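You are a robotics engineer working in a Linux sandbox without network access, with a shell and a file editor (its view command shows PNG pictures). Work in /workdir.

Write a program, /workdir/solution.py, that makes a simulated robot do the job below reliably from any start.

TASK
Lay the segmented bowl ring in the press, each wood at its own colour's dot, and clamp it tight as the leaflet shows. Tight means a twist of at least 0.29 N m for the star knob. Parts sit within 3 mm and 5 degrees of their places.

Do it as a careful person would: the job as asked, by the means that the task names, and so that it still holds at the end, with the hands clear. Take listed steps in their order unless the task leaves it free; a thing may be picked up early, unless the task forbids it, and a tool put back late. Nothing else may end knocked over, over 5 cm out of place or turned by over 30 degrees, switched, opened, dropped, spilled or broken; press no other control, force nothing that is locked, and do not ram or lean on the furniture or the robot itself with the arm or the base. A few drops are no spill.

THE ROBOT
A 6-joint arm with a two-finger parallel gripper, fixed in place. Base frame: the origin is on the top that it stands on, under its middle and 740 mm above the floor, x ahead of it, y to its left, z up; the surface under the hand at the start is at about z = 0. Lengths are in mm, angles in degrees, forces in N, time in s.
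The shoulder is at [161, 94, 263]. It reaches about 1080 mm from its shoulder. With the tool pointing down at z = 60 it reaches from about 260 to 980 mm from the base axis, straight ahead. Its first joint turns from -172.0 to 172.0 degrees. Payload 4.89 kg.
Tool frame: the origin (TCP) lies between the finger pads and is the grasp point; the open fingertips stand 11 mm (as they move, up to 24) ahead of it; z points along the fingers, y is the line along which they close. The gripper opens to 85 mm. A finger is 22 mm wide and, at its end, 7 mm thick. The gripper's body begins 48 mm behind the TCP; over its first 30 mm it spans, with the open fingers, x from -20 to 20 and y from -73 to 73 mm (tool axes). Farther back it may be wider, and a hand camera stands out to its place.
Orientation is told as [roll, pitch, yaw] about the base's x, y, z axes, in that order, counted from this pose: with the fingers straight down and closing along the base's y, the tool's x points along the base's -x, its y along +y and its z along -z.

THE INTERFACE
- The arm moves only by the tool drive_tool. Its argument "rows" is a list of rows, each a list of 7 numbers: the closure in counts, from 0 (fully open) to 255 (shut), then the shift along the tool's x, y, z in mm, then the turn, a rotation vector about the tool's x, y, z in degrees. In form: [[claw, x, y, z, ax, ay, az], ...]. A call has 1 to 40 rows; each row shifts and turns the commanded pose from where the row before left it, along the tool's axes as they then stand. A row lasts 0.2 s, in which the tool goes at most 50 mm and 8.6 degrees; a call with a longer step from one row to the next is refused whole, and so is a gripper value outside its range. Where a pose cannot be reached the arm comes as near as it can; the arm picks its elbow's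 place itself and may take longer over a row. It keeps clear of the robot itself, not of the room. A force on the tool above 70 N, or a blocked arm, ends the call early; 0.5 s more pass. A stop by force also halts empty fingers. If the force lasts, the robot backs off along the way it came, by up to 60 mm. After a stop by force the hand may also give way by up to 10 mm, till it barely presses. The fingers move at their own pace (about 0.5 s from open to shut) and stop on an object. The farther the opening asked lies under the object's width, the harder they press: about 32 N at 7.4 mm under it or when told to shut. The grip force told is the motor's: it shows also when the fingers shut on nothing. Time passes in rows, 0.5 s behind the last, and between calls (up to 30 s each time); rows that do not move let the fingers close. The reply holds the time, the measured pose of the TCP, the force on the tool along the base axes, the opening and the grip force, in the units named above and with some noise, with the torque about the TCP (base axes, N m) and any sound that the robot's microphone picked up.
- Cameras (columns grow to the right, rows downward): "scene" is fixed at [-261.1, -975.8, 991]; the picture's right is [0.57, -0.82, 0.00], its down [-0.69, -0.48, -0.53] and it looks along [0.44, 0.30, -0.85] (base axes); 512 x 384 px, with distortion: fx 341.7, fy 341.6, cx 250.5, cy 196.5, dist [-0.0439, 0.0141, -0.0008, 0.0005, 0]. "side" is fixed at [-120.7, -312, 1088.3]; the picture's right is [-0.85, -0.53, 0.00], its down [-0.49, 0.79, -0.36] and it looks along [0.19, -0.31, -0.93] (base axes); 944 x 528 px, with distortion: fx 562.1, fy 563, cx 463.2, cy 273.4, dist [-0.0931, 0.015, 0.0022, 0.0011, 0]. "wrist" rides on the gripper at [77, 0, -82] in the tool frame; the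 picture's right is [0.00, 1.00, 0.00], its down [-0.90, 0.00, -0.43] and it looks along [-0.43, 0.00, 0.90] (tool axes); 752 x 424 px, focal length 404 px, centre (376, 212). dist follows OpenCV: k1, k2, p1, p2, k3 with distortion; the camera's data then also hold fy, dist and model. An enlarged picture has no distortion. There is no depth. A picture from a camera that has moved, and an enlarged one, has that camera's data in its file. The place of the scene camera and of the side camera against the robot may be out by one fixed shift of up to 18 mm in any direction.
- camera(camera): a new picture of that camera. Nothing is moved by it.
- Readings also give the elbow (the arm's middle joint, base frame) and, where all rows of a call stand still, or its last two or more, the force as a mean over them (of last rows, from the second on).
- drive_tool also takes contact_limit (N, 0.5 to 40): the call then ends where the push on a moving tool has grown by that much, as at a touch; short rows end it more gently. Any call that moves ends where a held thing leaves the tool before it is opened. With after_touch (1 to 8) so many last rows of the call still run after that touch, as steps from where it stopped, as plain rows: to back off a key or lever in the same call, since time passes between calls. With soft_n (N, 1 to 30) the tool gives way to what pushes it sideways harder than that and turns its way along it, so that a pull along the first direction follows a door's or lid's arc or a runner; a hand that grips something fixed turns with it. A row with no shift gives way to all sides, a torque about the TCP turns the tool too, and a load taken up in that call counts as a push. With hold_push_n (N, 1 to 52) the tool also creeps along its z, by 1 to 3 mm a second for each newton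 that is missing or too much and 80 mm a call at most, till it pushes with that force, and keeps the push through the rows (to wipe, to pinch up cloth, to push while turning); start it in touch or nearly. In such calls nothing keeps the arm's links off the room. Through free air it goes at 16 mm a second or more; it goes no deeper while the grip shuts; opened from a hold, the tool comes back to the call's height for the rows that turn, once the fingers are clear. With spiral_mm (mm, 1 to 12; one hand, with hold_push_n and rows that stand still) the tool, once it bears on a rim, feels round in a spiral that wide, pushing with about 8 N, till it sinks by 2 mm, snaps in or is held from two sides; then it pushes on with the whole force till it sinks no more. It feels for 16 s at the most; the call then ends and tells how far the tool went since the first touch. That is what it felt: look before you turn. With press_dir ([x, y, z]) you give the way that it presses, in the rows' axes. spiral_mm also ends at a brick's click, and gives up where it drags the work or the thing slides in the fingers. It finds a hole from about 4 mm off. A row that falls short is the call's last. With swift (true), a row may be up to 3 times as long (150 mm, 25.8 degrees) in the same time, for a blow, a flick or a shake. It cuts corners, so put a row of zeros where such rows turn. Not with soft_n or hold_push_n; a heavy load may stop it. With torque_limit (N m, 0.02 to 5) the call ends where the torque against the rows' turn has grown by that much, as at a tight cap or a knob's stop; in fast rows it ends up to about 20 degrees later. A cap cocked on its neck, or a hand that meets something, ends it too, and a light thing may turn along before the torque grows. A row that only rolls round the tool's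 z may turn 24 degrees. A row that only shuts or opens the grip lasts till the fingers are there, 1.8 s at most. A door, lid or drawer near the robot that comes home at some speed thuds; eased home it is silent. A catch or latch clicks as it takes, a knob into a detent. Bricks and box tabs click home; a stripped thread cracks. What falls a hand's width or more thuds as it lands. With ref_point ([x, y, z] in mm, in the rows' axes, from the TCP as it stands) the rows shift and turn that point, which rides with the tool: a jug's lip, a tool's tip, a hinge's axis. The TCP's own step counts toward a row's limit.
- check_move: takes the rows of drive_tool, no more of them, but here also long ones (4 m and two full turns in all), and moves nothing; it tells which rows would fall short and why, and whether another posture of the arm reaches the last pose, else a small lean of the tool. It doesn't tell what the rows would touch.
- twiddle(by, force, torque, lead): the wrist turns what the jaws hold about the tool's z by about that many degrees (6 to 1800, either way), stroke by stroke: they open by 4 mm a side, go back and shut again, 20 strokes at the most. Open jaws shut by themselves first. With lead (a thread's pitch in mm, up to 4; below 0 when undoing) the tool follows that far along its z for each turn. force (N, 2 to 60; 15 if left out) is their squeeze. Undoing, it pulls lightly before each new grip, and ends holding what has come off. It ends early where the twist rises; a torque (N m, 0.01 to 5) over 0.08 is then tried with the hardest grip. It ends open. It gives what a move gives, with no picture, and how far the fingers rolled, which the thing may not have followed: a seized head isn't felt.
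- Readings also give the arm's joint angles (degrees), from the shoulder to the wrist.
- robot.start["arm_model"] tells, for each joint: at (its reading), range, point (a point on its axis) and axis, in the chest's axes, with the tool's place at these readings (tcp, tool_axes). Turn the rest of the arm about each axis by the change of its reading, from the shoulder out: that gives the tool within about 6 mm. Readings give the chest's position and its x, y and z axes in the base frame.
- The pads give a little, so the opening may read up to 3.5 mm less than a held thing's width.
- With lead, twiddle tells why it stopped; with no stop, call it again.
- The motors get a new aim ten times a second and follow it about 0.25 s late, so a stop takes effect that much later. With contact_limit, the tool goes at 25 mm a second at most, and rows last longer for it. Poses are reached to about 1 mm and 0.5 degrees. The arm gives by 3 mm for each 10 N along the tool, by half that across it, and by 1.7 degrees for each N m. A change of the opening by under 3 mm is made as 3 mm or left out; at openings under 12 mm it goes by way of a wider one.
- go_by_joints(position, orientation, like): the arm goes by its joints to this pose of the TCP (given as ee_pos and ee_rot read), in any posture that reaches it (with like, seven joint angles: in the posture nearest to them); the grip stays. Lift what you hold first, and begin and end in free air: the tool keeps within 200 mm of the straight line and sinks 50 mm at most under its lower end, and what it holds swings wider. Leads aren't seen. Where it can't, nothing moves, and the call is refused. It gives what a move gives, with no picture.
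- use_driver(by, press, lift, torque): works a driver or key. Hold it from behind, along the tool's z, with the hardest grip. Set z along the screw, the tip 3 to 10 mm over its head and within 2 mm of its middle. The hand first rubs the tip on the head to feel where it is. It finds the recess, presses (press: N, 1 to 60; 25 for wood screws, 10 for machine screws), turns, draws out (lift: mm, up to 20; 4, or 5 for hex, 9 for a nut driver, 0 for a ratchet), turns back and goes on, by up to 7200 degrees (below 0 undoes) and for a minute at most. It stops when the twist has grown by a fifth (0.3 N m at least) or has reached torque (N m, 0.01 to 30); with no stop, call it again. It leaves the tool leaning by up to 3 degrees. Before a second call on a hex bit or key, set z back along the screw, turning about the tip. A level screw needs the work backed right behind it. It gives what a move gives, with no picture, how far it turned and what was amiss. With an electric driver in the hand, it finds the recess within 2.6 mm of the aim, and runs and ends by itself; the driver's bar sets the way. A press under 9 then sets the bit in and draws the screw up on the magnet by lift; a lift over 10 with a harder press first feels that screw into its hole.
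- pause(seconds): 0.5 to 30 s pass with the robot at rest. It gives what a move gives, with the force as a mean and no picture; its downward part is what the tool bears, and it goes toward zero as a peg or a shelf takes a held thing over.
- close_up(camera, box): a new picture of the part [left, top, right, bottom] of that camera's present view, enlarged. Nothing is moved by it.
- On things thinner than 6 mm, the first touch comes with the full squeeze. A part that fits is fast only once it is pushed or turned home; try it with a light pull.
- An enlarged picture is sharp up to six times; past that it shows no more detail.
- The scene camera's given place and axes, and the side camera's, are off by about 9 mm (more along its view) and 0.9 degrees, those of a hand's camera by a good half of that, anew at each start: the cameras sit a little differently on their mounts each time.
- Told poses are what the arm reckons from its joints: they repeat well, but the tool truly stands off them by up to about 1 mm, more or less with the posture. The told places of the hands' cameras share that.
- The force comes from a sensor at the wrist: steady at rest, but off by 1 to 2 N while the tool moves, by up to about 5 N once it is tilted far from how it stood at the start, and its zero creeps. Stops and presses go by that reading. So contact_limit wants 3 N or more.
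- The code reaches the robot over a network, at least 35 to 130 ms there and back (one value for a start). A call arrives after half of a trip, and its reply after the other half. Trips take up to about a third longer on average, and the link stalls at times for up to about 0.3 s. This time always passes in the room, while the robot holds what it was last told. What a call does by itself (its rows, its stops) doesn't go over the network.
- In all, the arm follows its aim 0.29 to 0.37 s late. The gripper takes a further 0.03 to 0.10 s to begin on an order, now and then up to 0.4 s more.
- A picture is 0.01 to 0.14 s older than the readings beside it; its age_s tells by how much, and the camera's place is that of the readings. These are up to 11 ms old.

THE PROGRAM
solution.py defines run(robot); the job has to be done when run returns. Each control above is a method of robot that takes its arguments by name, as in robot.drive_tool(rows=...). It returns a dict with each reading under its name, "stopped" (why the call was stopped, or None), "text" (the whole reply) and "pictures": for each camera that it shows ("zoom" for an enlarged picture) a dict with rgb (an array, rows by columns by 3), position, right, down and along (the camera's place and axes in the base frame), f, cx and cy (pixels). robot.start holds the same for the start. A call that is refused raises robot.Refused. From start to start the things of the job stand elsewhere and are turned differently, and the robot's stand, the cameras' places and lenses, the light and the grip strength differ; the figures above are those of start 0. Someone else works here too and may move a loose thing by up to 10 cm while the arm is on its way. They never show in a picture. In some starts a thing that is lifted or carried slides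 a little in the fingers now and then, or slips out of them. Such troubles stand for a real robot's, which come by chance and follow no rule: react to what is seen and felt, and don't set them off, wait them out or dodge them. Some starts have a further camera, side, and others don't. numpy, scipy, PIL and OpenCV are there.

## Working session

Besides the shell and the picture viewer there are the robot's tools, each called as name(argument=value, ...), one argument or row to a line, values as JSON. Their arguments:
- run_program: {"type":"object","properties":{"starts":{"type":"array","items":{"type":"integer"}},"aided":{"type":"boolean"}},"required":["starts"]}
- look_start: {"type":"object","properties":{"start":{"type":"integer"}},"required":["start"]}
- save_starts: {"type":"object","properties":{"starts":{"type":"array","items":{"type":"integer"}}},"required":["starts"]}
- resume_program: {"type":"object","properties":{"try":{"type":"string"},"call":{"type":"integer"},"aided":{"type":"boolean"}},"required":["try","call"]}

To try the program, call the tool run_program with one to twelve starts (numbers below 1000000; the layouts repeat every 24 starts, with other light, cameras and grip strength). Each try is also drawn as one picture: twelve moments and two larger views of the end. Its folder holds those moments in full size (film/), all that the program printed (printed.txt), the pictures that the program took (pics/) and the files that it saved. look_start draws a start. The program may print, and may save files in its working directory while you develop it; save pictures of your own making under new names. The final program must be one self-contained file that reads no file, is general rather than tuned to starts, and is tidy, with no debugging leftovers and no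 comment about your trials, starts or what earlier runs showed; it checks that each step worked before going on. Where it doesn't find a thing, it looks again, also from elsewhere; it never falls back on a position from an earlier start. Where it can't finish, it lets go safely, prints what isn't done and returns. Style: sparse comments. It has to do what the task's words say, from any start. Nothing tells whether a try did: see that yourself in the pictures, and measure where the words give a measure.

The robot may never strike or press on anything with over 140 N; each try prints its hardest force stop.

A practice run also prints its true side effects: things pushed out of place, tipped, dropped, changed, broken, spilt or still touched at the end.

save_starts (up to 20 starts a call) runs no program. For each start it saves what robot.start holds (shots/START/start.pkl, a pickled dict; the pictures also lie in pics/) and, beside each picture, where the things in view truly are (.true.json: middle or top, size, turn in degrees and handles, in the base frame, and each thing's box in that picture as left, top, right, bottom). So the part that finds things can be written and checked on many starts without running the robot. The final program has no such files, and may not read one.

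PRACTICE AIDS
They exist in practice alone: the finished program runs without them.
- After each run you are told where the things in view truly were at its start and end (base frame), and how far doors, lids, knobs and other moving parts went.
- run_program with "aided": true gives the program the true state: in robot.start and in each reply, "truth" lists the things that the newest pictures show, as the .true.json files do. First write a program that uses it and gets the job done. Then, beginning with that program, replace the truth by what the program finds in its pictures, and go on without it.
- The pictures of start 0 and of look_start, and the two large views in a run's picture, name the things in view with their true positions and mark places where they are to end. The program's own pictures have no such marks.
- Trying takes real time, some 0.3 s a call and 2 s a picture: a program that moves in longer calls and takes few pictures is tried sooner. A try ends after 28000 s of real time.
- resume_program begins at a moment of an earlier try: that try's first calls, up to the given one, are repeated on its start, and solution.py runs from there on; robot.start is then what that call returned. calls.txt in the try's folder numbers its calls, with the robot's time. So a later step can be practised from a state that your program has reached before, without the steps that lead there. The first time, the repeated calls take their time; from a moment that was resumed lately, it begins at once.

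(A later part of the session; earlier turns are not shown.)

View /workdir/runs/036_start318/film.png

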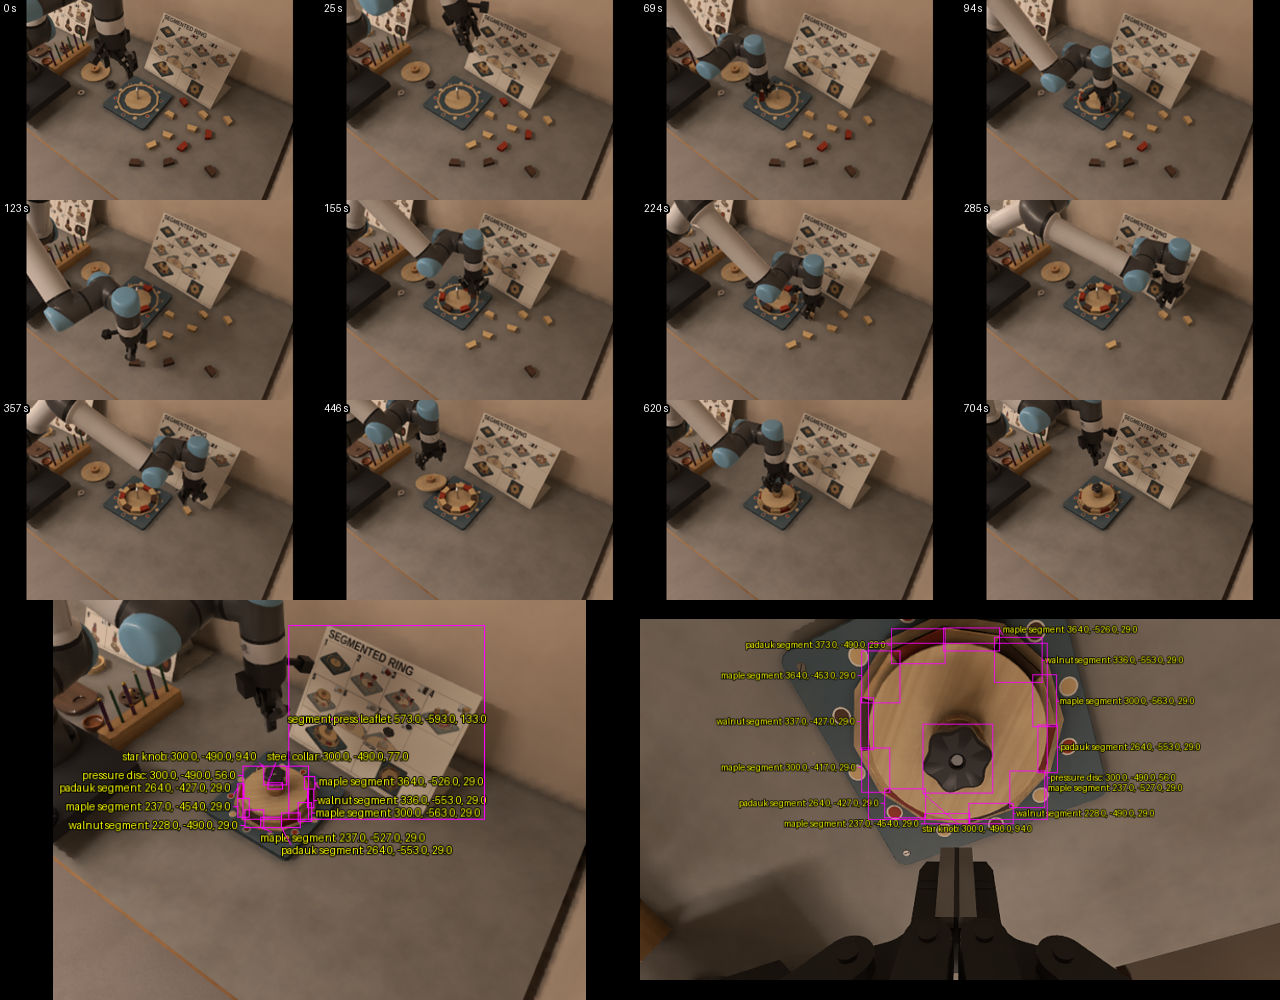

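run_program(
  starts=[416,417,418,419,420,421,422,423,424,425,426,427],
)

```text
start 416: the program ran to its end; ended at 763 s after 477 calls; force stops 0; side effects: none; picture: runs/037_start416/film.png
truly, at the start (base frame, mm): maple segment middle [253.0, -750.0, 11.0], turned 102.0 degrees; walnut segment middle [60.0, -706.0, 11.0], turned -121.0 degrees; maple segment middle [456.0, -753.0, 11.0], turned 3.0 degrees; padauk segment middle [433.0, -685.0, 11.0], turned 106.0 degrees; maple segment middle [320.0, -661.0, 11.0], turned -144.0 degrees; walnut segment middle [176.0, -887.0, 11.0], turned -111.0 degrees; maple segment middle [309.0, -775.0, 11.0], turned 5.0 degrees; padauk segment middle [100.0, -501.0, 11.0], turned -46.0 degrees; maple segment middle [126.0, -573.0, 11.0], turned 155.0 degrees; walnut segment middle [128.0, -808.0, 11.0], turned -134.0 degrees; maple segment middle [380.0, -753.0, 11.0], turned 29.0 degrees; padauk segment middle [440.0, -850.0, 11.0], turned -12.0 degrees; pressure disc middle [344.0, -187.0, 16.0], turned -172.0 degrees; steel collar middle [196.0, -285.0, 5.0], turned 78.0 degrees; star knob middle [90.0, -384.0, 12.0], turned -22.0 degrees; segment press leaflet middle [583.0, -451.0, 133.0], turned -91.0 degrees
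truly, at the end (base frame, mm): maple segment middle [299.0, -417.0, 29.0], turned 90.0 degrees; walnut segment middle [337.0, -553.0, 29.0], turned -60.0 degrees; maple segment middle [363.0, -527.0, 29.0], turned -30.0 degrees; padauk segment middle [373.0, -490.0, 29.0], turned 0.0 degrees; maple segment middle [237.0, -527.0, 29.0], turned -150.0 degrees; walnut segment middle [338.0, -427.0, 29.0], turned 60.0 degrees; maple segment middle [364.0, -454.0, 29.0], turned 30.0 degrees; padauk segment middle [262.0, -427.0, 29.0], turned 121.0 degrees; maple segment middle [236.0, -454.0, 29.0], turned 150.0 degrees; walnut segment middle [227.0, -491.0, 29.0], turned 180.0 degrees; maple segment middle [301.0, -563.0, 29.0], turned -90.0 degrees; padauk segment middle [264.0, -554.0, 29.0], turned -120.0 degrees; pressure disc middle [300.0, -491.0, 56.0], turned 158.0 degrees; steel collar middle [300.0, -490.0, 77.0], turned 79.0 degrees; star knob middle [300.0, -490.0, 94.0], turned -41.0 degrees; segment press leaflet middle [583.0, -451.0, 133.0], turned -91.0 degrees
padauk: the part slipped out
maple: the part wasn't gripped

start 417: the program ran to its end; ended at 610 s after 401 calls; force stops 0; side effects: none; picture: runs/037_start417/film.png
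truly, at the start (base frame, mm): maple segment middle [746.0, -435.0, 11.0], turned 69.0 degrees; walnut segment middle [654.0, -516.0, 11.0], turned -106.0 degrees; maple segment middle [850.0, -339.0, 11.0], turned 36.0 degrees; padauk segment middle [817.0, -277.0, 11.0], turned -160.0 degrees; maple segment middle [673.0, -412.0, 11.0], turned -125.0 degrees; walnut segment middle [761.0, -534.0, 11.0], turned 25.0 degrees; maple segment middle [792.0, -380.0, 11.0], turned -104.0 degrees; padauk segment middle [605.0, -447.0, 11.0], turned 34.0 degrees; maple segment middle [729.0, -337.0, 11.0], turned 44.0 degrees; walnut segment middle [935.0, -541.0, 11.0], turned 0.0 degrees; maple segment middle [951.0, -343.0, 11.0], turned 1.0 degrees; padauk segment middle [811.0, -506.0, 11.0], turned -139.0 degrees; pressure disc middle [488.0, 28.0, 16.0], turned 58.0 degrees; steel collar middle [642.0, -15.0, 5.0], turned -170.0 degrees; star knob middle [535.0, -404.0, 12.0], turned 169.0 degrees
truly, at the end (base frame, mm): maple segment middle [578.0, -154.0, 29.0], turned 135.0 degrees; walnut segment middle [578.0, -257.0, 29.0], turned -135.0 degrees; maple segment middle [647.0, -135.0, 29.0], turned 75.0 degrees; padauk segment middle [559.0, -187.0, 29.0], turned 165.0 degrees; maple segment middle [610.0, -275.0, 29.0], turned -105.0 degrees; walnut segment middle [699.0, -224.0, 29.0], turned -15.0 degrees; maple segment middle [681.0, -257.0, 29.0], turned -45.0 degrees; padauk segment middle [680.0, -153.0, 29.0], turned 45.0 degrees; maple segment middle [699.0, -186.0, 29.0], turned 15.0 degrees; walnut segment middle [610.0, -135.0, 29.0], turned 105.0 degrees; maple segment middle [559.0, -224.0, 29.0], turned -165.0 degrees; padauk segment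 middle [648.0, -275.0, 29.0], turned -75.0 degrees; pressure disc middle [629.0, -205.0, 56.0], turned 29.0 degrees; steel collar middle [629.0, -205.0, 77.0], turned 159.0 degrees; star knob middle [629.0, -205.0, 94.0], turned 142.0 degrees; segment press leaflet middle [835.0, 0.0, 133.0], turned -45.0 degrees

start 418: the program ran to its end; ended at 647 s after 440 calls; force stops 0; side effects: none; picture: runs/037_start418/film.png
truly, at the start (base frame, mm): maple segment middle [163.0, -621.0, 11.0], turned -130.0 degrees; walnut segment middle [195.0, -732.0, 11.0], turned 23.0 degrees; maple segment middle [436.0, -704.0, 11.0], turned 143.0 degrees; padauk segment middle [426.0, -630.0, 11.0], turned -31.0 degrees; maple segment middle [325.0, -618.0, 11.0], turned 14.0 degrees; walnut segment middle [257.0, -730.0, 11.0], turned -126.0 degrees; maple segment middle [356.0, -702.0, 11.0], turned 170.0 degrees; padauk segment middle [127.0, -470.0, 11.0], turned 133.0 degrees; maple segment middle [263.0, -664.0, 11.0], turned 25.0 degrees; walnut segment middle [138.0, -851.0, 11.0], turned 116.0 degrees; maple segment middle [389.0, -782.0, 11.0], turned 65.0 degrees; padauk segment middle [329.0, -853.0, 11.0], turned -170.0 degrees; pressure disc middle [344.0, -149.0, 16.0], turned -3.0 degrees; steel collar middle [180.0, -185.0, 5.0], turned -7.0 degrees; star knob middle [70.0, -362.0, 12.0], turned -33.0 degrees; green pencil middle [419.0, 35.0, 86.0], turned 90.0 degrees
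truly, at the end (base frame, mm): maple segment middle [237.0, -476.0, 29.0], turned -150.0 degrees; walnut segment middle [336.0, -376.0, 29.0], turned 60.0 degrees; maple segment middle [300.0, -367.0, 29.0], turned 90.0 degrees; padauk segment middle [373.0, -440.0, 29.0], turned 0.0 degrees; maple segment middle [363.0, -404.0, 29.0], turned 30.0 degrees; walnut segment middle [336.0, -503.0, 29.0], turned -60.0 degrees; maple segment middle [237.0, -404.0, 29.0], turned 150.0 degrees; padauk segment middle [263.0, -377.0, 29.0], turned 120.0 degrees; maple segment middle [363.0, -476.0, 29.0], turned -30.0 degrees; walnut segment middle [227.0, -440.0, 29.0], turned 180.0 degrees; maple segment middle [299.0, -513.0, 29.0], turned -90.0 degrees; padauk segment middle [263.0, -503.0, 29.0], turned -120.0 degrees; pressure disc middle [300.0, -440.0, 56.0], turned -32.0 degrees; steel collar middle [300.0, -440.0, 77.0], turned -7.0 degrees; star knob middle [300.0, -440.0, 94.0], turned -39.0 degrees; segment press leaflet middle [584.0, -440.0, 133.0], turned -87.0 degrees
padauk: the part wasn't gripped

start 419: the program ran to its end; ended at 660 s after 443 calls; force stops 0; side effects: none; picture: runs/037_start419/film.png
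truly, at the start (base frame, mm): maple segment middle [146.0, -704.0, 11.0], turned 163.0 degrees; walnut segment middle [27.0, -736.0, 11.0], turned -96.0 degrees; maple segment middle [368.0, -716.0, 11.0], turned 15.0 degrees; padauk segment middle [443.0, -682.0, 11.0], turned -121.0 degrees; maple segment middle [281.0, -723.0, 11.0], turned -18.0 degrees; walnut segment middle [282.0, -980.0, 11.0], turned -41.0 degrees; maple segment middle [336.0, -826.0, 11.0], turned 17.0 degrees; padauk segment middle [46.0, -647.0, 11.0], turned 10.0 degrees; maple segment middle [222.0, -703.0, 11.0], turned -5.0 degrees; walnut segment middle [219.0, -874.0, 11.0], turned 141.0 degrees; maple segment middle [489.0, -882.0, 11.0], turned -117.0 degrees; padauk segment middle [184.0, -794.0, 11.0], turned 13.0 degrees; pressure disc middle [303.0, -339.0, 16.0], turned -163.0 degrees; steel collar middle [56.0, -551.0, 5.0], turned -107.0 degrees; star knob middle [154.0, -246.0, 12.0], turned 79.0 degrees
truly, at the end (base frame, mm): maple segment middle [187.0, -576.0, 29.0], turned -150.0 degrees; walnut segment middle [286.0, -603.0, 29.0], turned -59.0 degrees; maple segment middle [313.0, -504.0, 29.0], turned 30.0 degrees; padauk segment middle [214.0, -603.0, 29.0], turned -120.0 degrees; maple segment middle [313.0, -576.0, 29.0], turned -30.0 degrees; walnut segment middle [177.0, -540.0, 29.0], turned -180.0 degrees; maple segment middle [250.0, -467.0, 29.0], turned 90.0 degrees; padauk segment middle [214.0, -477.0, 29.0], turned 120.0 degrees; maple segment middle [250.0, -613.0, 29.0], turned -90.0 degrees; walnut segment middle [286.0, -477.0, 29.0], turned 60.0 degrees; maple segment middle [187.0, -504.0, 29.0], turned 150.0 degrees; padauk segment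 middle [323.0, -540.0, 29.0], turned 0.0 degrees; pressure disc middle [250.0, -540.0, 56.0], turned -163.0 degrees; steel collar middle [250.0, -540.0, 77.0], turned -76.0 degrees; star knob middle [250.0, -540.0, 94.0], turned 49.0 degrees; segment press leaflet middle [540.0, -432.0, 133.0], turned -91.0 degrees
maple: the part slipped out

start 420: the program ran to its end; ended at 554 s after 369 calls; force stops 0; side effects: none; picture: runs/037_start420/film.png
truly, at the start (base frame, mm): maple segment middle [280.0, -766.0, 11.0], turned 94.0 degrees; walnut segment middle [172.0, -692.0, 11.0], turned 141.0 degrees; maple segment middle [347.0, -754.0, 11.0], turned -86.0 degrees; padauk segment middle [427.0, -632.0, 11.0], turned 63.0 degrees; maple segment middle [349.0, -621.0, 11.0], turned 20.0 degrees; walnut segment middle [204.0, -819.0, 11.0], turned 156.0 degrees; maple segment middle [417.0, -712.0, 11.0], turned -37.0 degrees; padauk segment middle [82.0, -561.0, 11.0], turned 107.0 degrees; maple segment middle [131.0, -460.0, 11.0], turned -47.0 degrees; walnut segment middle [130.0, -866.0, 11.0], turned -51.0 degrees; maple segment middle [455.0, -820.0, 11.0], turned 69.0 degrees; padauk segment middle [327.0, -861.0, 11.0], turned -28.0 degrees; pressure disc middle [314.0, -156.0, 16.0], turned 3.0 degrees; steel collar middle [128.0, -303.0, 5.0], turned 12.0 degrees; star knob middle [223.0, -280.0, 12.0], turned -170.0 degrees; segment press leaflet middle [586.0, -458.0, 133.0], turned -90.0 degrees
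truly, at the end (base frame, mm): maple segment middle [301.0, -367.0, 29.0], turned 90.0 degrees; walnut segment middle [227.0, -440.0, 29.0], turned -180.0 degrees; maple segment middle [300.0, -513.0, 29.0], turned -90.0 degrees; padauk segment middle [373.0, -440.0, 29.0], turned -1.0 degrees; maple segment middle [363.0, -404.0, 29.0], turned 30.0 degrees; walnut segment middle [337.0, -378.0, 29.0], turned 60.0 degrees; maple segment middle [363.0, -477.0, 29.0], turned -30.0 degrees; padauk segment middle [264.0, -377.0, 29.0], turned 120.0 degrees; maple segment middle [237.0, -476.0, 29.0], turned -150.0 degrees; walnut segment middle [336.0, -503.0, 29.0], turned -61.0 degrees; maple segment middle [237.0, -403.0, 29.0], turned 150.0 degrees; padauk segment middle [264.0, -504.0, 29.0], turned -120.0 degrees; pressure disc middle [300.0, -441.0, 56.0], turned -27.0 degrees; steel collar middle [300.0, -440.0, 77.0], turned 44.0 degrees; star knob middle [300.0, -440.0, 94.0], turned 175.0 degrees; segment press leaflet middle [586.0, -458.0, 133.0], turned -90.0 degrees

start 421: the program ran to its end; ended at 678 s after 440 calls; force stops 0; side effects: none; picture: runs/037_start421/film.png
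truly, at the start (base frame, mm): maple segment middle [213.0, -714.0, 11.0], turned -114.0 degrees; walnut segment middle [188.0, -658.0, 11.0], turned -86.0 degrees; maple segment middle [340.0, -779.0, 11.0], turned -84.0 degrees; padauk segment middle [408.0, -643.0, 11.0], turned 26.0 degrees; maple segment middle [350.0, -609.0, 11.0], turned -30.0 degrees; walnut segment middle [210.0, -807.0, 11.0], turned 57.0 degrees; maple segment middle [374.0, -711.0, 11.0], turned -29.0 degrees; padauk segment middle [47.0, -635.0, 11.0], turned 26.0 degrees; maple segment middle [282.0, -650.0, 11.0], turned 152.0 degrees; walnut segment middle [81.0, -833.0, 11.0], turned -24.0 degrees; maple segment middle [544.0, -830.0, 11.0], turned 107.0 degrees; padauk segment middle [339.0, -847.0, 11.0], turned 175.0 degrees; pressure disc middle [409.0, -192.0, 16.0], turned 150.0 degrees; steel collar middle [114.0, -253.0, 5.0], turned 106.0 degrees; star knob middle [246.0, -117.0, 12.0], turned -20.0 degrees; segment press leaflet middle [559.0, -548.0, 133.0], turned -94.0 degrees
truly, at the end (base frame, mm): maple segment middle [238.0, -477.0, 29.0], turned -150.0 degrees; walnut segment middle [336.0, -503.0, 29.0], turned -60.0 degrees; maple segment middle [364.0, -404.0, 29.0], turned 30.0 degrees; padauk segment middle [373.0, -440.0, 29.0], turned 0.0 degrees; maple segment middle [363.0, -477.0, 29.0], turned -30.0 degrees; walnut segment middle [337.0, -377.0, 29.0], turned 60.0 degrees; maple segment middle [300.0, -513.0, 29.0], turned -90.0 degrees; padauk segment middle [264.0, -377.0, 29.0], turned 120.0 degrees; maple segment middle [237.0, -404.0, 29.0], turned 150.0 degrees; walnut segment middle [227.0, -441.0, 29.0], turned 180.0 degrees; maple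 segment middle [301.0, -367.0, 29.0], turned 90.0 degrees; padauk segment middle [264.0, -504.0, 29.0], turned -120.0 degrees; pressure disc middle [300.0, -440.0, 56.0], turned 120.0 degrees; steel collar middle [300.0, -440.0, 77.0], turned 136.0 degrees; star knob middle [300.0, -440.0, 94.0], turned -77.0 degrees; segment press leaflet middle [559.0, -548.0, 133.0], turned -94.0 degrees
maple: the part wasn't gripped

start 422: the program ran to its end; ended at 729 s after 492 calls; force stops 0; side effects: none; picture: runs/037_start422/film.png
truly, at the start (base frame, mm): maple segment middle [731.0, -454.0, 11.0], turned 22.0 degrees; walnut segment middle [759.0, -515.0, 11.0], turned -33.0 degrees; maple segment middle [929.0, -278.0, 11.0], turned -87.0 degrees; padauk segment middle [800.0, -313.0, 11.0], turned -30.0 degrees; maple segment middle [745.0, -356.0, 11.0], turned -80.0 degrees; walnut segment middle [868.0, -574.0, 11.0], turned 94.0 degrees; maple segment middle [877.0, -322.0, 11.0], turned 51.0 degrees; padauk segment middle [649.0, -489.0, 11.0], turned 154.0 degrees; maple segment middle [685.0, -401.0, 11.0], turned -90.0 degrees; walnut segment middle [807.0, -629.0, 11.0], turned 144.0 degrees; maple segment middle [883.0, -417.0, 11.0], turned 54.0 degrees; padauk segment middle [828.0, -475.0, 11.0], turned -124.0 degrees; pressure disc middle [331.0, -55.0, 16.0], turned 127.0 degrees; steel collar middle [464.0, -102.0, 5.0], turned -70.0 degrees; star knob middle [435.0, -335.0, 12.0], turned -75.0 degrees; green pencil middle [229.0, 66.0, 86.0], turned 135.0 degrees
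truly, at the end (base frame, mm): maple segment middle [664.0, -222.0, 29.0], turned 15.0 degrees; walnut segment middle [664.0, -260.0, 29.0], turned -15.0 degrees; maple segment middle [524.0, -260.0, 29.0], turned -165.0 degrees; padauk segment middle [645.0, -189.0, 29.0], turned 45.0 degrees; maple segment middle [646.0, -293.0, 29.0], turned -45.0 degrees; walnut segment middle [575.0, -170.0, 29.0], turned 105.0 degrees; maple segment middle [613.0, -170.0, 29.0], turned 75.0 degrees; padauk segment middle [523.0, -223.0, 29.0], turned 165.0 degrees; maple segment middle [575.0, -311.0, 29.0], turned -105.0 degrees; walnut segment middle [543.0, -293.0, 29.0], turned -135.0 degrees; maple segment middle [542.0, -189.0, 29.0], turned 135.0 degrees; padauk segment middle [613.0, -311.0, 29.0], turned -75.0 degrees; pressure disc middle [594.0, -240.0, 56.0], turned 122.0 degrees; steel collar middle [594.0, -240.0, 77.0], turned -70.0 degrees; star knob middle [594.0, -240.0, 94.0], turned -101.0 degrees; segment press leaflet middle [722.0, 32.0, 133.0], turned -40.0 degrees
padauk: the part wasn't gripped
walnut: the part slipped out

start 423: the program ran to its end; ended at 604 s after 410 calls; force stops 0; side effects: none; picture: runs/037_start423/film.png
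truly, at the start (base frame, mm): maple segment middle [221.0, -739.0, 11.0], turned 5.0 degrees; walnut segment middle [-6.0, -676.0, 11.0], turned -102.0 degrees; maple segment middle [418.0, -829.0, 11.0], turned -17.0 degrees; padauk segment middle [410.0, -726.0, 11.0], turned 19.0 degrees; maple segment middle [334.0, -717.0, 11.0], turned -130.0 degrees; walnut segment middle [326.0, -867.0, 11.0], turned 16.0 degrees; maple segment middle [336.0, -796.0, 11.0], turned 170.0 degrees; padauk segment middle [109.0, -718.0, 11.0], turned -52.0 degrees; maple segment middle [276.0, -732.0, 11.0], turned 12.0 degrees; walnut segment middle [216.0, -946.0, 11.0], turned -88.0 degrees; maple segment middle [486.0, -918.0, 11.0], turned -60.0 degrees; padauk segment middle [289.0, -949.0, 11.0], turned 60.0 degrees; pressure disc middle [456.0, -210.0, 16.0], turned -69.0 degrees; steel collar middle [411.0, -371.0, 5.0], turned 14.0 degrees; star knob middle [81.0, -405.0, 12.0], turned -71.0 degrees; segment press leaflet middle [578.0, -598.0, 133.0], turned -85.0 degrees
truly, at the end (base frame, mm): maple segment middle [300.0, -467.0, 29.0], turned 90.0 degrees; walnut segment middle [337.0, -603.0, 29.0], turned -60.0 degrees; maple segment middle [363.0, -577.0, 29.0], turned -30.0 degrees; padauk segment middle [373.0, -540.0, 29.0], turned 0.0 degrees; maple segment middle [300.0, -613.0, 29.0], turned -90.0 degrees; walnut segment middle [336.0, -477.0, 29.0], turned 60.0 degrees; maple segment middle [236.0, -504.0, 29.0], turned 150.0 degrees; padauk segment middle [264.0, -603.0, 29.0], turned -120.0 degrees; maple segment middle [363.0, -504.0, 29.0], turned 30.0 degrees; walnut segment middle [227.0, -540.0, 29.0], turned -180.0 degrees; maple segment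 middle [237.0, -576.0, 29.0], turned -150.0 degrees; padauk segment middle [264.0, -477.0, 29.0], turned 120.0 degrees; pressure disc middle [300.0, -541.0, 56.0], turned -99.0 degrees; steel collar middle [300.0, -540.0, 77.0], turned -16.0 degrees; star knob middle [300.0, -540.0, 94.0], turned -68.0 degrees; segment press leaflet middle [578.0, -598.0, 133.0], turned -85.0 degrees

start 424: the program ran to its end; ended at 661 s after 429 calls; force stops 0; side effects: none; picture: runs/037_start424/film.png
truly, at the start (base frame, mm): maple segment middle [203.0, -832.0, 11.0], turned 23.0 degrees; walnut segment middle [105.0, -743.0, 11.0], turned -65.0 degrees; maple segment middle [340.0, -878.0, 11.0], turned 22.0 degrees; padauk segment middle [392.0, -762.0, 11.0], turned -18.0 degrees; maple segment middle [275.0, -767.0, 11.0], turned -19.0 degrees; walnut segment middle [212.0, -983.0, 11.0], turned 171.0 degrees; maple segment middle [281.0, -846.0, 11.0], turned 8.0 degrees; padauk segment middle [34.0, -637.0, 11.0], turned 163.0 degrees; maple segment middle [169.0, -765.0, 11.0], turned 90.0 degrees; walnut segment middle [90.0, -870.0, 11.0], turned -136.0 degrees; maple segment middle [460.0, -853.0, 11.0], turned 109.0 degrees; padauk segment middle [371.0, -944.0, 11.0], turned 11.0 degrees; pressure disc middle [341.0, -332.0, 16.0], turned 175.0 degrees; steel collar middle [215.0, -380.0, 5.0], turned 25.0 degrees; star knob middle [107.0, -417.0, 12.0], turned 159.0 degrees; pen holder leaflet middle [541.0, 170.0, 133.0], turned -90.0 degrees
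truly, at the end (base frame, mm): maple segment middle [251.0, -663.0, 29.0], turned -90.0 degrees; walnut segment middle [287.0, -653.0, 29.0], turned -60.0 degrees; maple segment middle [187.0, -553.0, 29.0], turned 150.0 degrees; padauk segment middle [323.0, -589.0, 29.0], turned 0.0 degrees; maple segment middle [313.0, -625.0, 29.0], turned -30.0 degrees; walnut segment middle [286.0, -527.0, 29.0], turned 60.0 degrees; maple segment middle [313.0, -553.0, 29.0], turned 30.0 degrees; padauk segment middle [213.0, -653.0, 29.0], turned -120.0 degrees; maple segment middle [250.0, -517.0, 29.0], turned 90.0 degrees; walnut segment middle [177.0, -589.0, 29.0], turned 180.0 degrees; maple segment middle [186.0, -625.0, 29.0], turned -150.0 degrees; padauk segment middle [213.0, -527.0, 29.0], turned 120.0 degrees; pressure disc middle [250.0, -590.0, 56.0], turned 146.0 degrees; steel collar middle [250.0, -590.0, 77.0], turned 25.0 degrees; star knob middle [250.0, -590.0, 94.0], turned 136.0 degrees; segment press leaflet middle [547.0, -584.0, 133.0], turned -89.0 degrees

start 425: the program ran to its end; ended at 582 s after 404 calls; force stops 0; side effects: none; picture: runs/037_start425/film.png
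truly, at the start (base frame, mm): maple segment middle [132.0, -578.0, 11.0], turned 108.0 degrees; walnut segment middle [154.0, -675.0, 11.0], turned -114.0 degrees; maple segment middle [413.0, -700.0, 11.0], turned 7.0 degrees; padauk segment middle [417.0, -615.0, 11.0], turned 0.0 degrees; maple segment middle [334.0, -627.0, 11.0], turned -13.0 degrees; walnut segment middle [213.0, -787.0, 11.0], turned -151.0 degrees; maple segment middle [295.0, -737.0, 11.0], turned 8.0 degrees; padauk segment middle [195.0, -606.0, 11.0], turned -24.0 degrees; maple segment middle [285.0, -630.0, 11.0], turned 5.0 degrees; walnut segment middle [110.0, -749.0, 11.0], turned -104.0 degrees; maple segment middle [398.0, -818.0, 11.0], turned -13.0 degrees; padauk segment middle [294.0, -805.0, 11.0], turned 0.0 degrees; pressure disc middle [411.0, -186.0, 16.0], turned 82.0 degrees; steel collar middle [120.0, -277.0, 5.0], turned 89.0 degrees; star knob middle [210.0, -95.0, 12.0], turned -5.0 degrees; segment press leaflet middle [558.0, -528.0, 133.0], turned -87.0 degrees
truly, at the end (base frame, mm): maple segment middle [236.0, -404.0, 29.0], turned 150.0 degrees; walnut segment middle [337.0, -503.0, 29.0], turned -60.0 degrees; maple segment middle [364.0, -477.0, 29.0], turned -30.0 degrees; padauk segment middle [373.0, -439.0, 29.0], turned 0.0 degrees; maple segment middle [238.0, -477.0, 29.0], turned -150.0 degrees; walnut segment middle [336.0, -377.0, 29.0], turned 60.0 degrees; maple segment middle [363.0, -403.0, 29.0], turned 30.0 degrees; padauk segment middle [264.0, -504.0, 29.0], turned -120.0 degrees; maple segment middle [299.0, -367.0, 29.0], turned 90.0 degrees; walnut segment middle [227.0, -440.0, 29.0], turned 180.0 degrees; maple segment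 middle [301.0, -513.0, 29.0], turned -91.0 degrees; padauk segment middle [263.0, -378.0, 29.0], turned 120.0 degrees; pressure disc middle [300.0, -440.0, 56.0], turned 53.0 degrees; steel collar middle [301.0, -440.0, 77.0], turned 120.0 degrees; star knob middle [300.0, -440.0, 94.0], turned -69.0 degrees; segment press leaflet middle [558.0, -528.0, 133.0], turned -87.0 degrees

start 426: the program ran to its end; ended at 694 s after 458 calls; force stops 0; side effects: none; picture: runs/037_start426/film.png
truly, at the start (base frame, mm): maple segment middle [265.0, -765.0, 11.0], turned 63.0 degrees; walnut segment middle [191.0, -740.0, 11.0], turned 0.0 degrees; maple segment middle [438.0, -750.0, 11.0], turned -116.0 degrees; padauk segment middle [431.0, -661.0, 11.0], turned -88.0 degrees; maple segment middle [319.0, -644.0, 11.0], turned 103.0 degrees; walnut segment middle [390.0, -859.0, 11.0], turned -147.0 degrees; maple segment middle [361.0, -724.0, 11.0], turned -175.0 degrees; padauk segment middle [219.0, -658.0, 11.0], turned -176.0 degrees; maple segment middle [377.0, -654.0, 11.0], turned 1.0 degrees; walnut segment middle [39.0, -789.0, 11.0], turned 161.0 degrees; maple segment middle [541.0, -790.0, 11.0], turned -132.0 degrees; padauk segment middle [325.0, -957.0, 11.0], turned -38.0 degrees; pressure disc middle [334.0, -211.0, 16.0], turned -155.0 degrees; steel collar middle [92.0, -348.0, 5.0], turned 121.0 degrees; star knob middle [103.0, -532.0, 12.0], turned -171.0 degrees; segment press leaflet middle [584.0, -530.0, 133.0], turned -90.0 degrees
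truly, at the end (base frame, mm): maple segment middle [300.0, -417.0, 29.0], turned 90.0 degrees; walnut segment middle [337.0, -553.0, 29.0], turned -60.0 degrees; maple segment middle [301.0, -563.0, 29.0], turned -90.0 degrees; padauk segment middle [373.0, -489.0, 29.0], turned 0.0 degrees; maple segment middle [237.0, -454.0, 29.0], turned 150.0 degrees; walnut segment middle [336.0, -427.0, 29.0], turned 60.0 degrees; maple segment middle [237.0, -526.0, 29.0], turned -150.0 degrees; padauk segment middle [263.0, -553.0, 29.0], turned -120.0 degrees; maple segment middle [363.0, -526.0, 29.0], turned -30.0 degrees; walnut segment middle [228.0, -490.0, 29.0], turned -180.0 degrees; maple segment middle [363.0, -453.0, 29.0], turned 30.0 degrees; padauk segment middle [264.0, -427.0, 29.0], turned 120.0 degrees; pressure disc middle [300.0, -490.0, 56.0], turned 175.0 degrees; steel collar middle [301.0, -490.0, 77.0], turned 150.0 degrees; star knob middle [300.0, -490.0, 94.0], turned 165.0 degrees; segment press leaflet middle [584.0, -530.0, 133.0], turned -90.0 degrees
walnut: the part wasn't gripped

start 427: the program ran to its end; ended at 706 s after 485 calls; force stops 0; side effects: none; picture: runs/037_start427/film.png
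truly, at the start (base frame, mm): maple segment middle [84.0, -849.0, 11.0], turned -49.0 degrees; walnut segment middle [49.0, -701.0, 11.0], turned 73.0 degrees; maple segment middle [396.0, -813.0, 11.0], turned 70.0 degrees; padauk segment middle [366.0, -746.0, 11.0], turned 67.0 degrees; maple segment middle [291.0, -759.0, 11.0], turned 142.0 degrees; walnut segment middle [264.0, -989.0, 11.0], turned -172.0 degrees; maple segment middle [292.0, -867.0, 11.0], turned -8.0 degrees; padauk segment middle [83.0, -651.0, 11.0], turned 84.0 degrees; maple segment middle [194.0, -737.0, 11.0], turned 72.0 degrees; walnut segment middle [-1.0, -849.0, 11.0], turned -91.0 degrees; maple segment middle [468.0, -898.0, 11.0], turned -113.0 degrees; padauk segment middle [217.0, -814.0, 11.0], turned -46.0 degrees; pressure disc middle [279.0, -309.0, 16.0], turned -163.0 degrees; steel collar middle [104.0, -486.0, 5.0], turned 39.0 degrees; star knob middle [26.0, -442.0, 12.0], turned 10.0 degrees; green pencil middle [369.0, -115.0, 86.0], turned 90.0 degrees
truly, at the end (base frame, mm): maple segment middle [250.0, -663.0, 29.0], turned -90.0 degrees; walnut segment middle [287.0, -527.0, 29.0], turned 60.0 degrees; maple segment middle [313.0, -554.0, 29.0], turned 30.0 degrees; padauk segment middle [323.0, -590.0, 29.0], turned 0.0 degrees; maple segment middle [187.0, -554.0, 29.0], turned 150.0 degrees; walnut segment middle [177.0, -590.0, 29.0], turned -180.0 degrees; maple segment middle [313.0, -627.0, 29.0], turned -30.0 degrees; padauk segment middle [214.0, -527.0, 29.0], turned 120.0 degrees; maple segment middle [250.0, -517.0, 29.0], turned 90.0 degrees; walnut segment middle [286.0, -653.0, 29.0], turned -60.0 degrees; maple segment middle [187.0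, -626.0, 29.0], turned -150.0 degrees; padauk segment middle [214.0, -653.0, 29.0], turned -120.0 degrees; pressure disc middle [250.0, -591.0, 56.0], turned -163.0 degrees; steel collar middle [250.0, -590.0, 77.0], turned 69.0 degrees; star knob middle [250.0, -590.0, 94.0], turned -10.0 degrees; segment press leaflet middle [548.0, -551.0, 133.0], turned -91.0 degrees
padauk: the part slipped out
maple: the part slipped out
```

```bash
cd /workdir && md5sum solution.py tmp/final_036.py && wc -l solution.py && python3 -m py_compile solution.py && echo compiled && grep -nE "open\(|imread|imwrite|pickle|np\.load|np\.save|truth" solution.py | head
```

```text
9e3e9abc8e6ff62a467725161edc322e  solution.py
9e3e9abc8e6ff62a467725161edc322e  tmp/final_036.py
1597 solution.py
compiled
```

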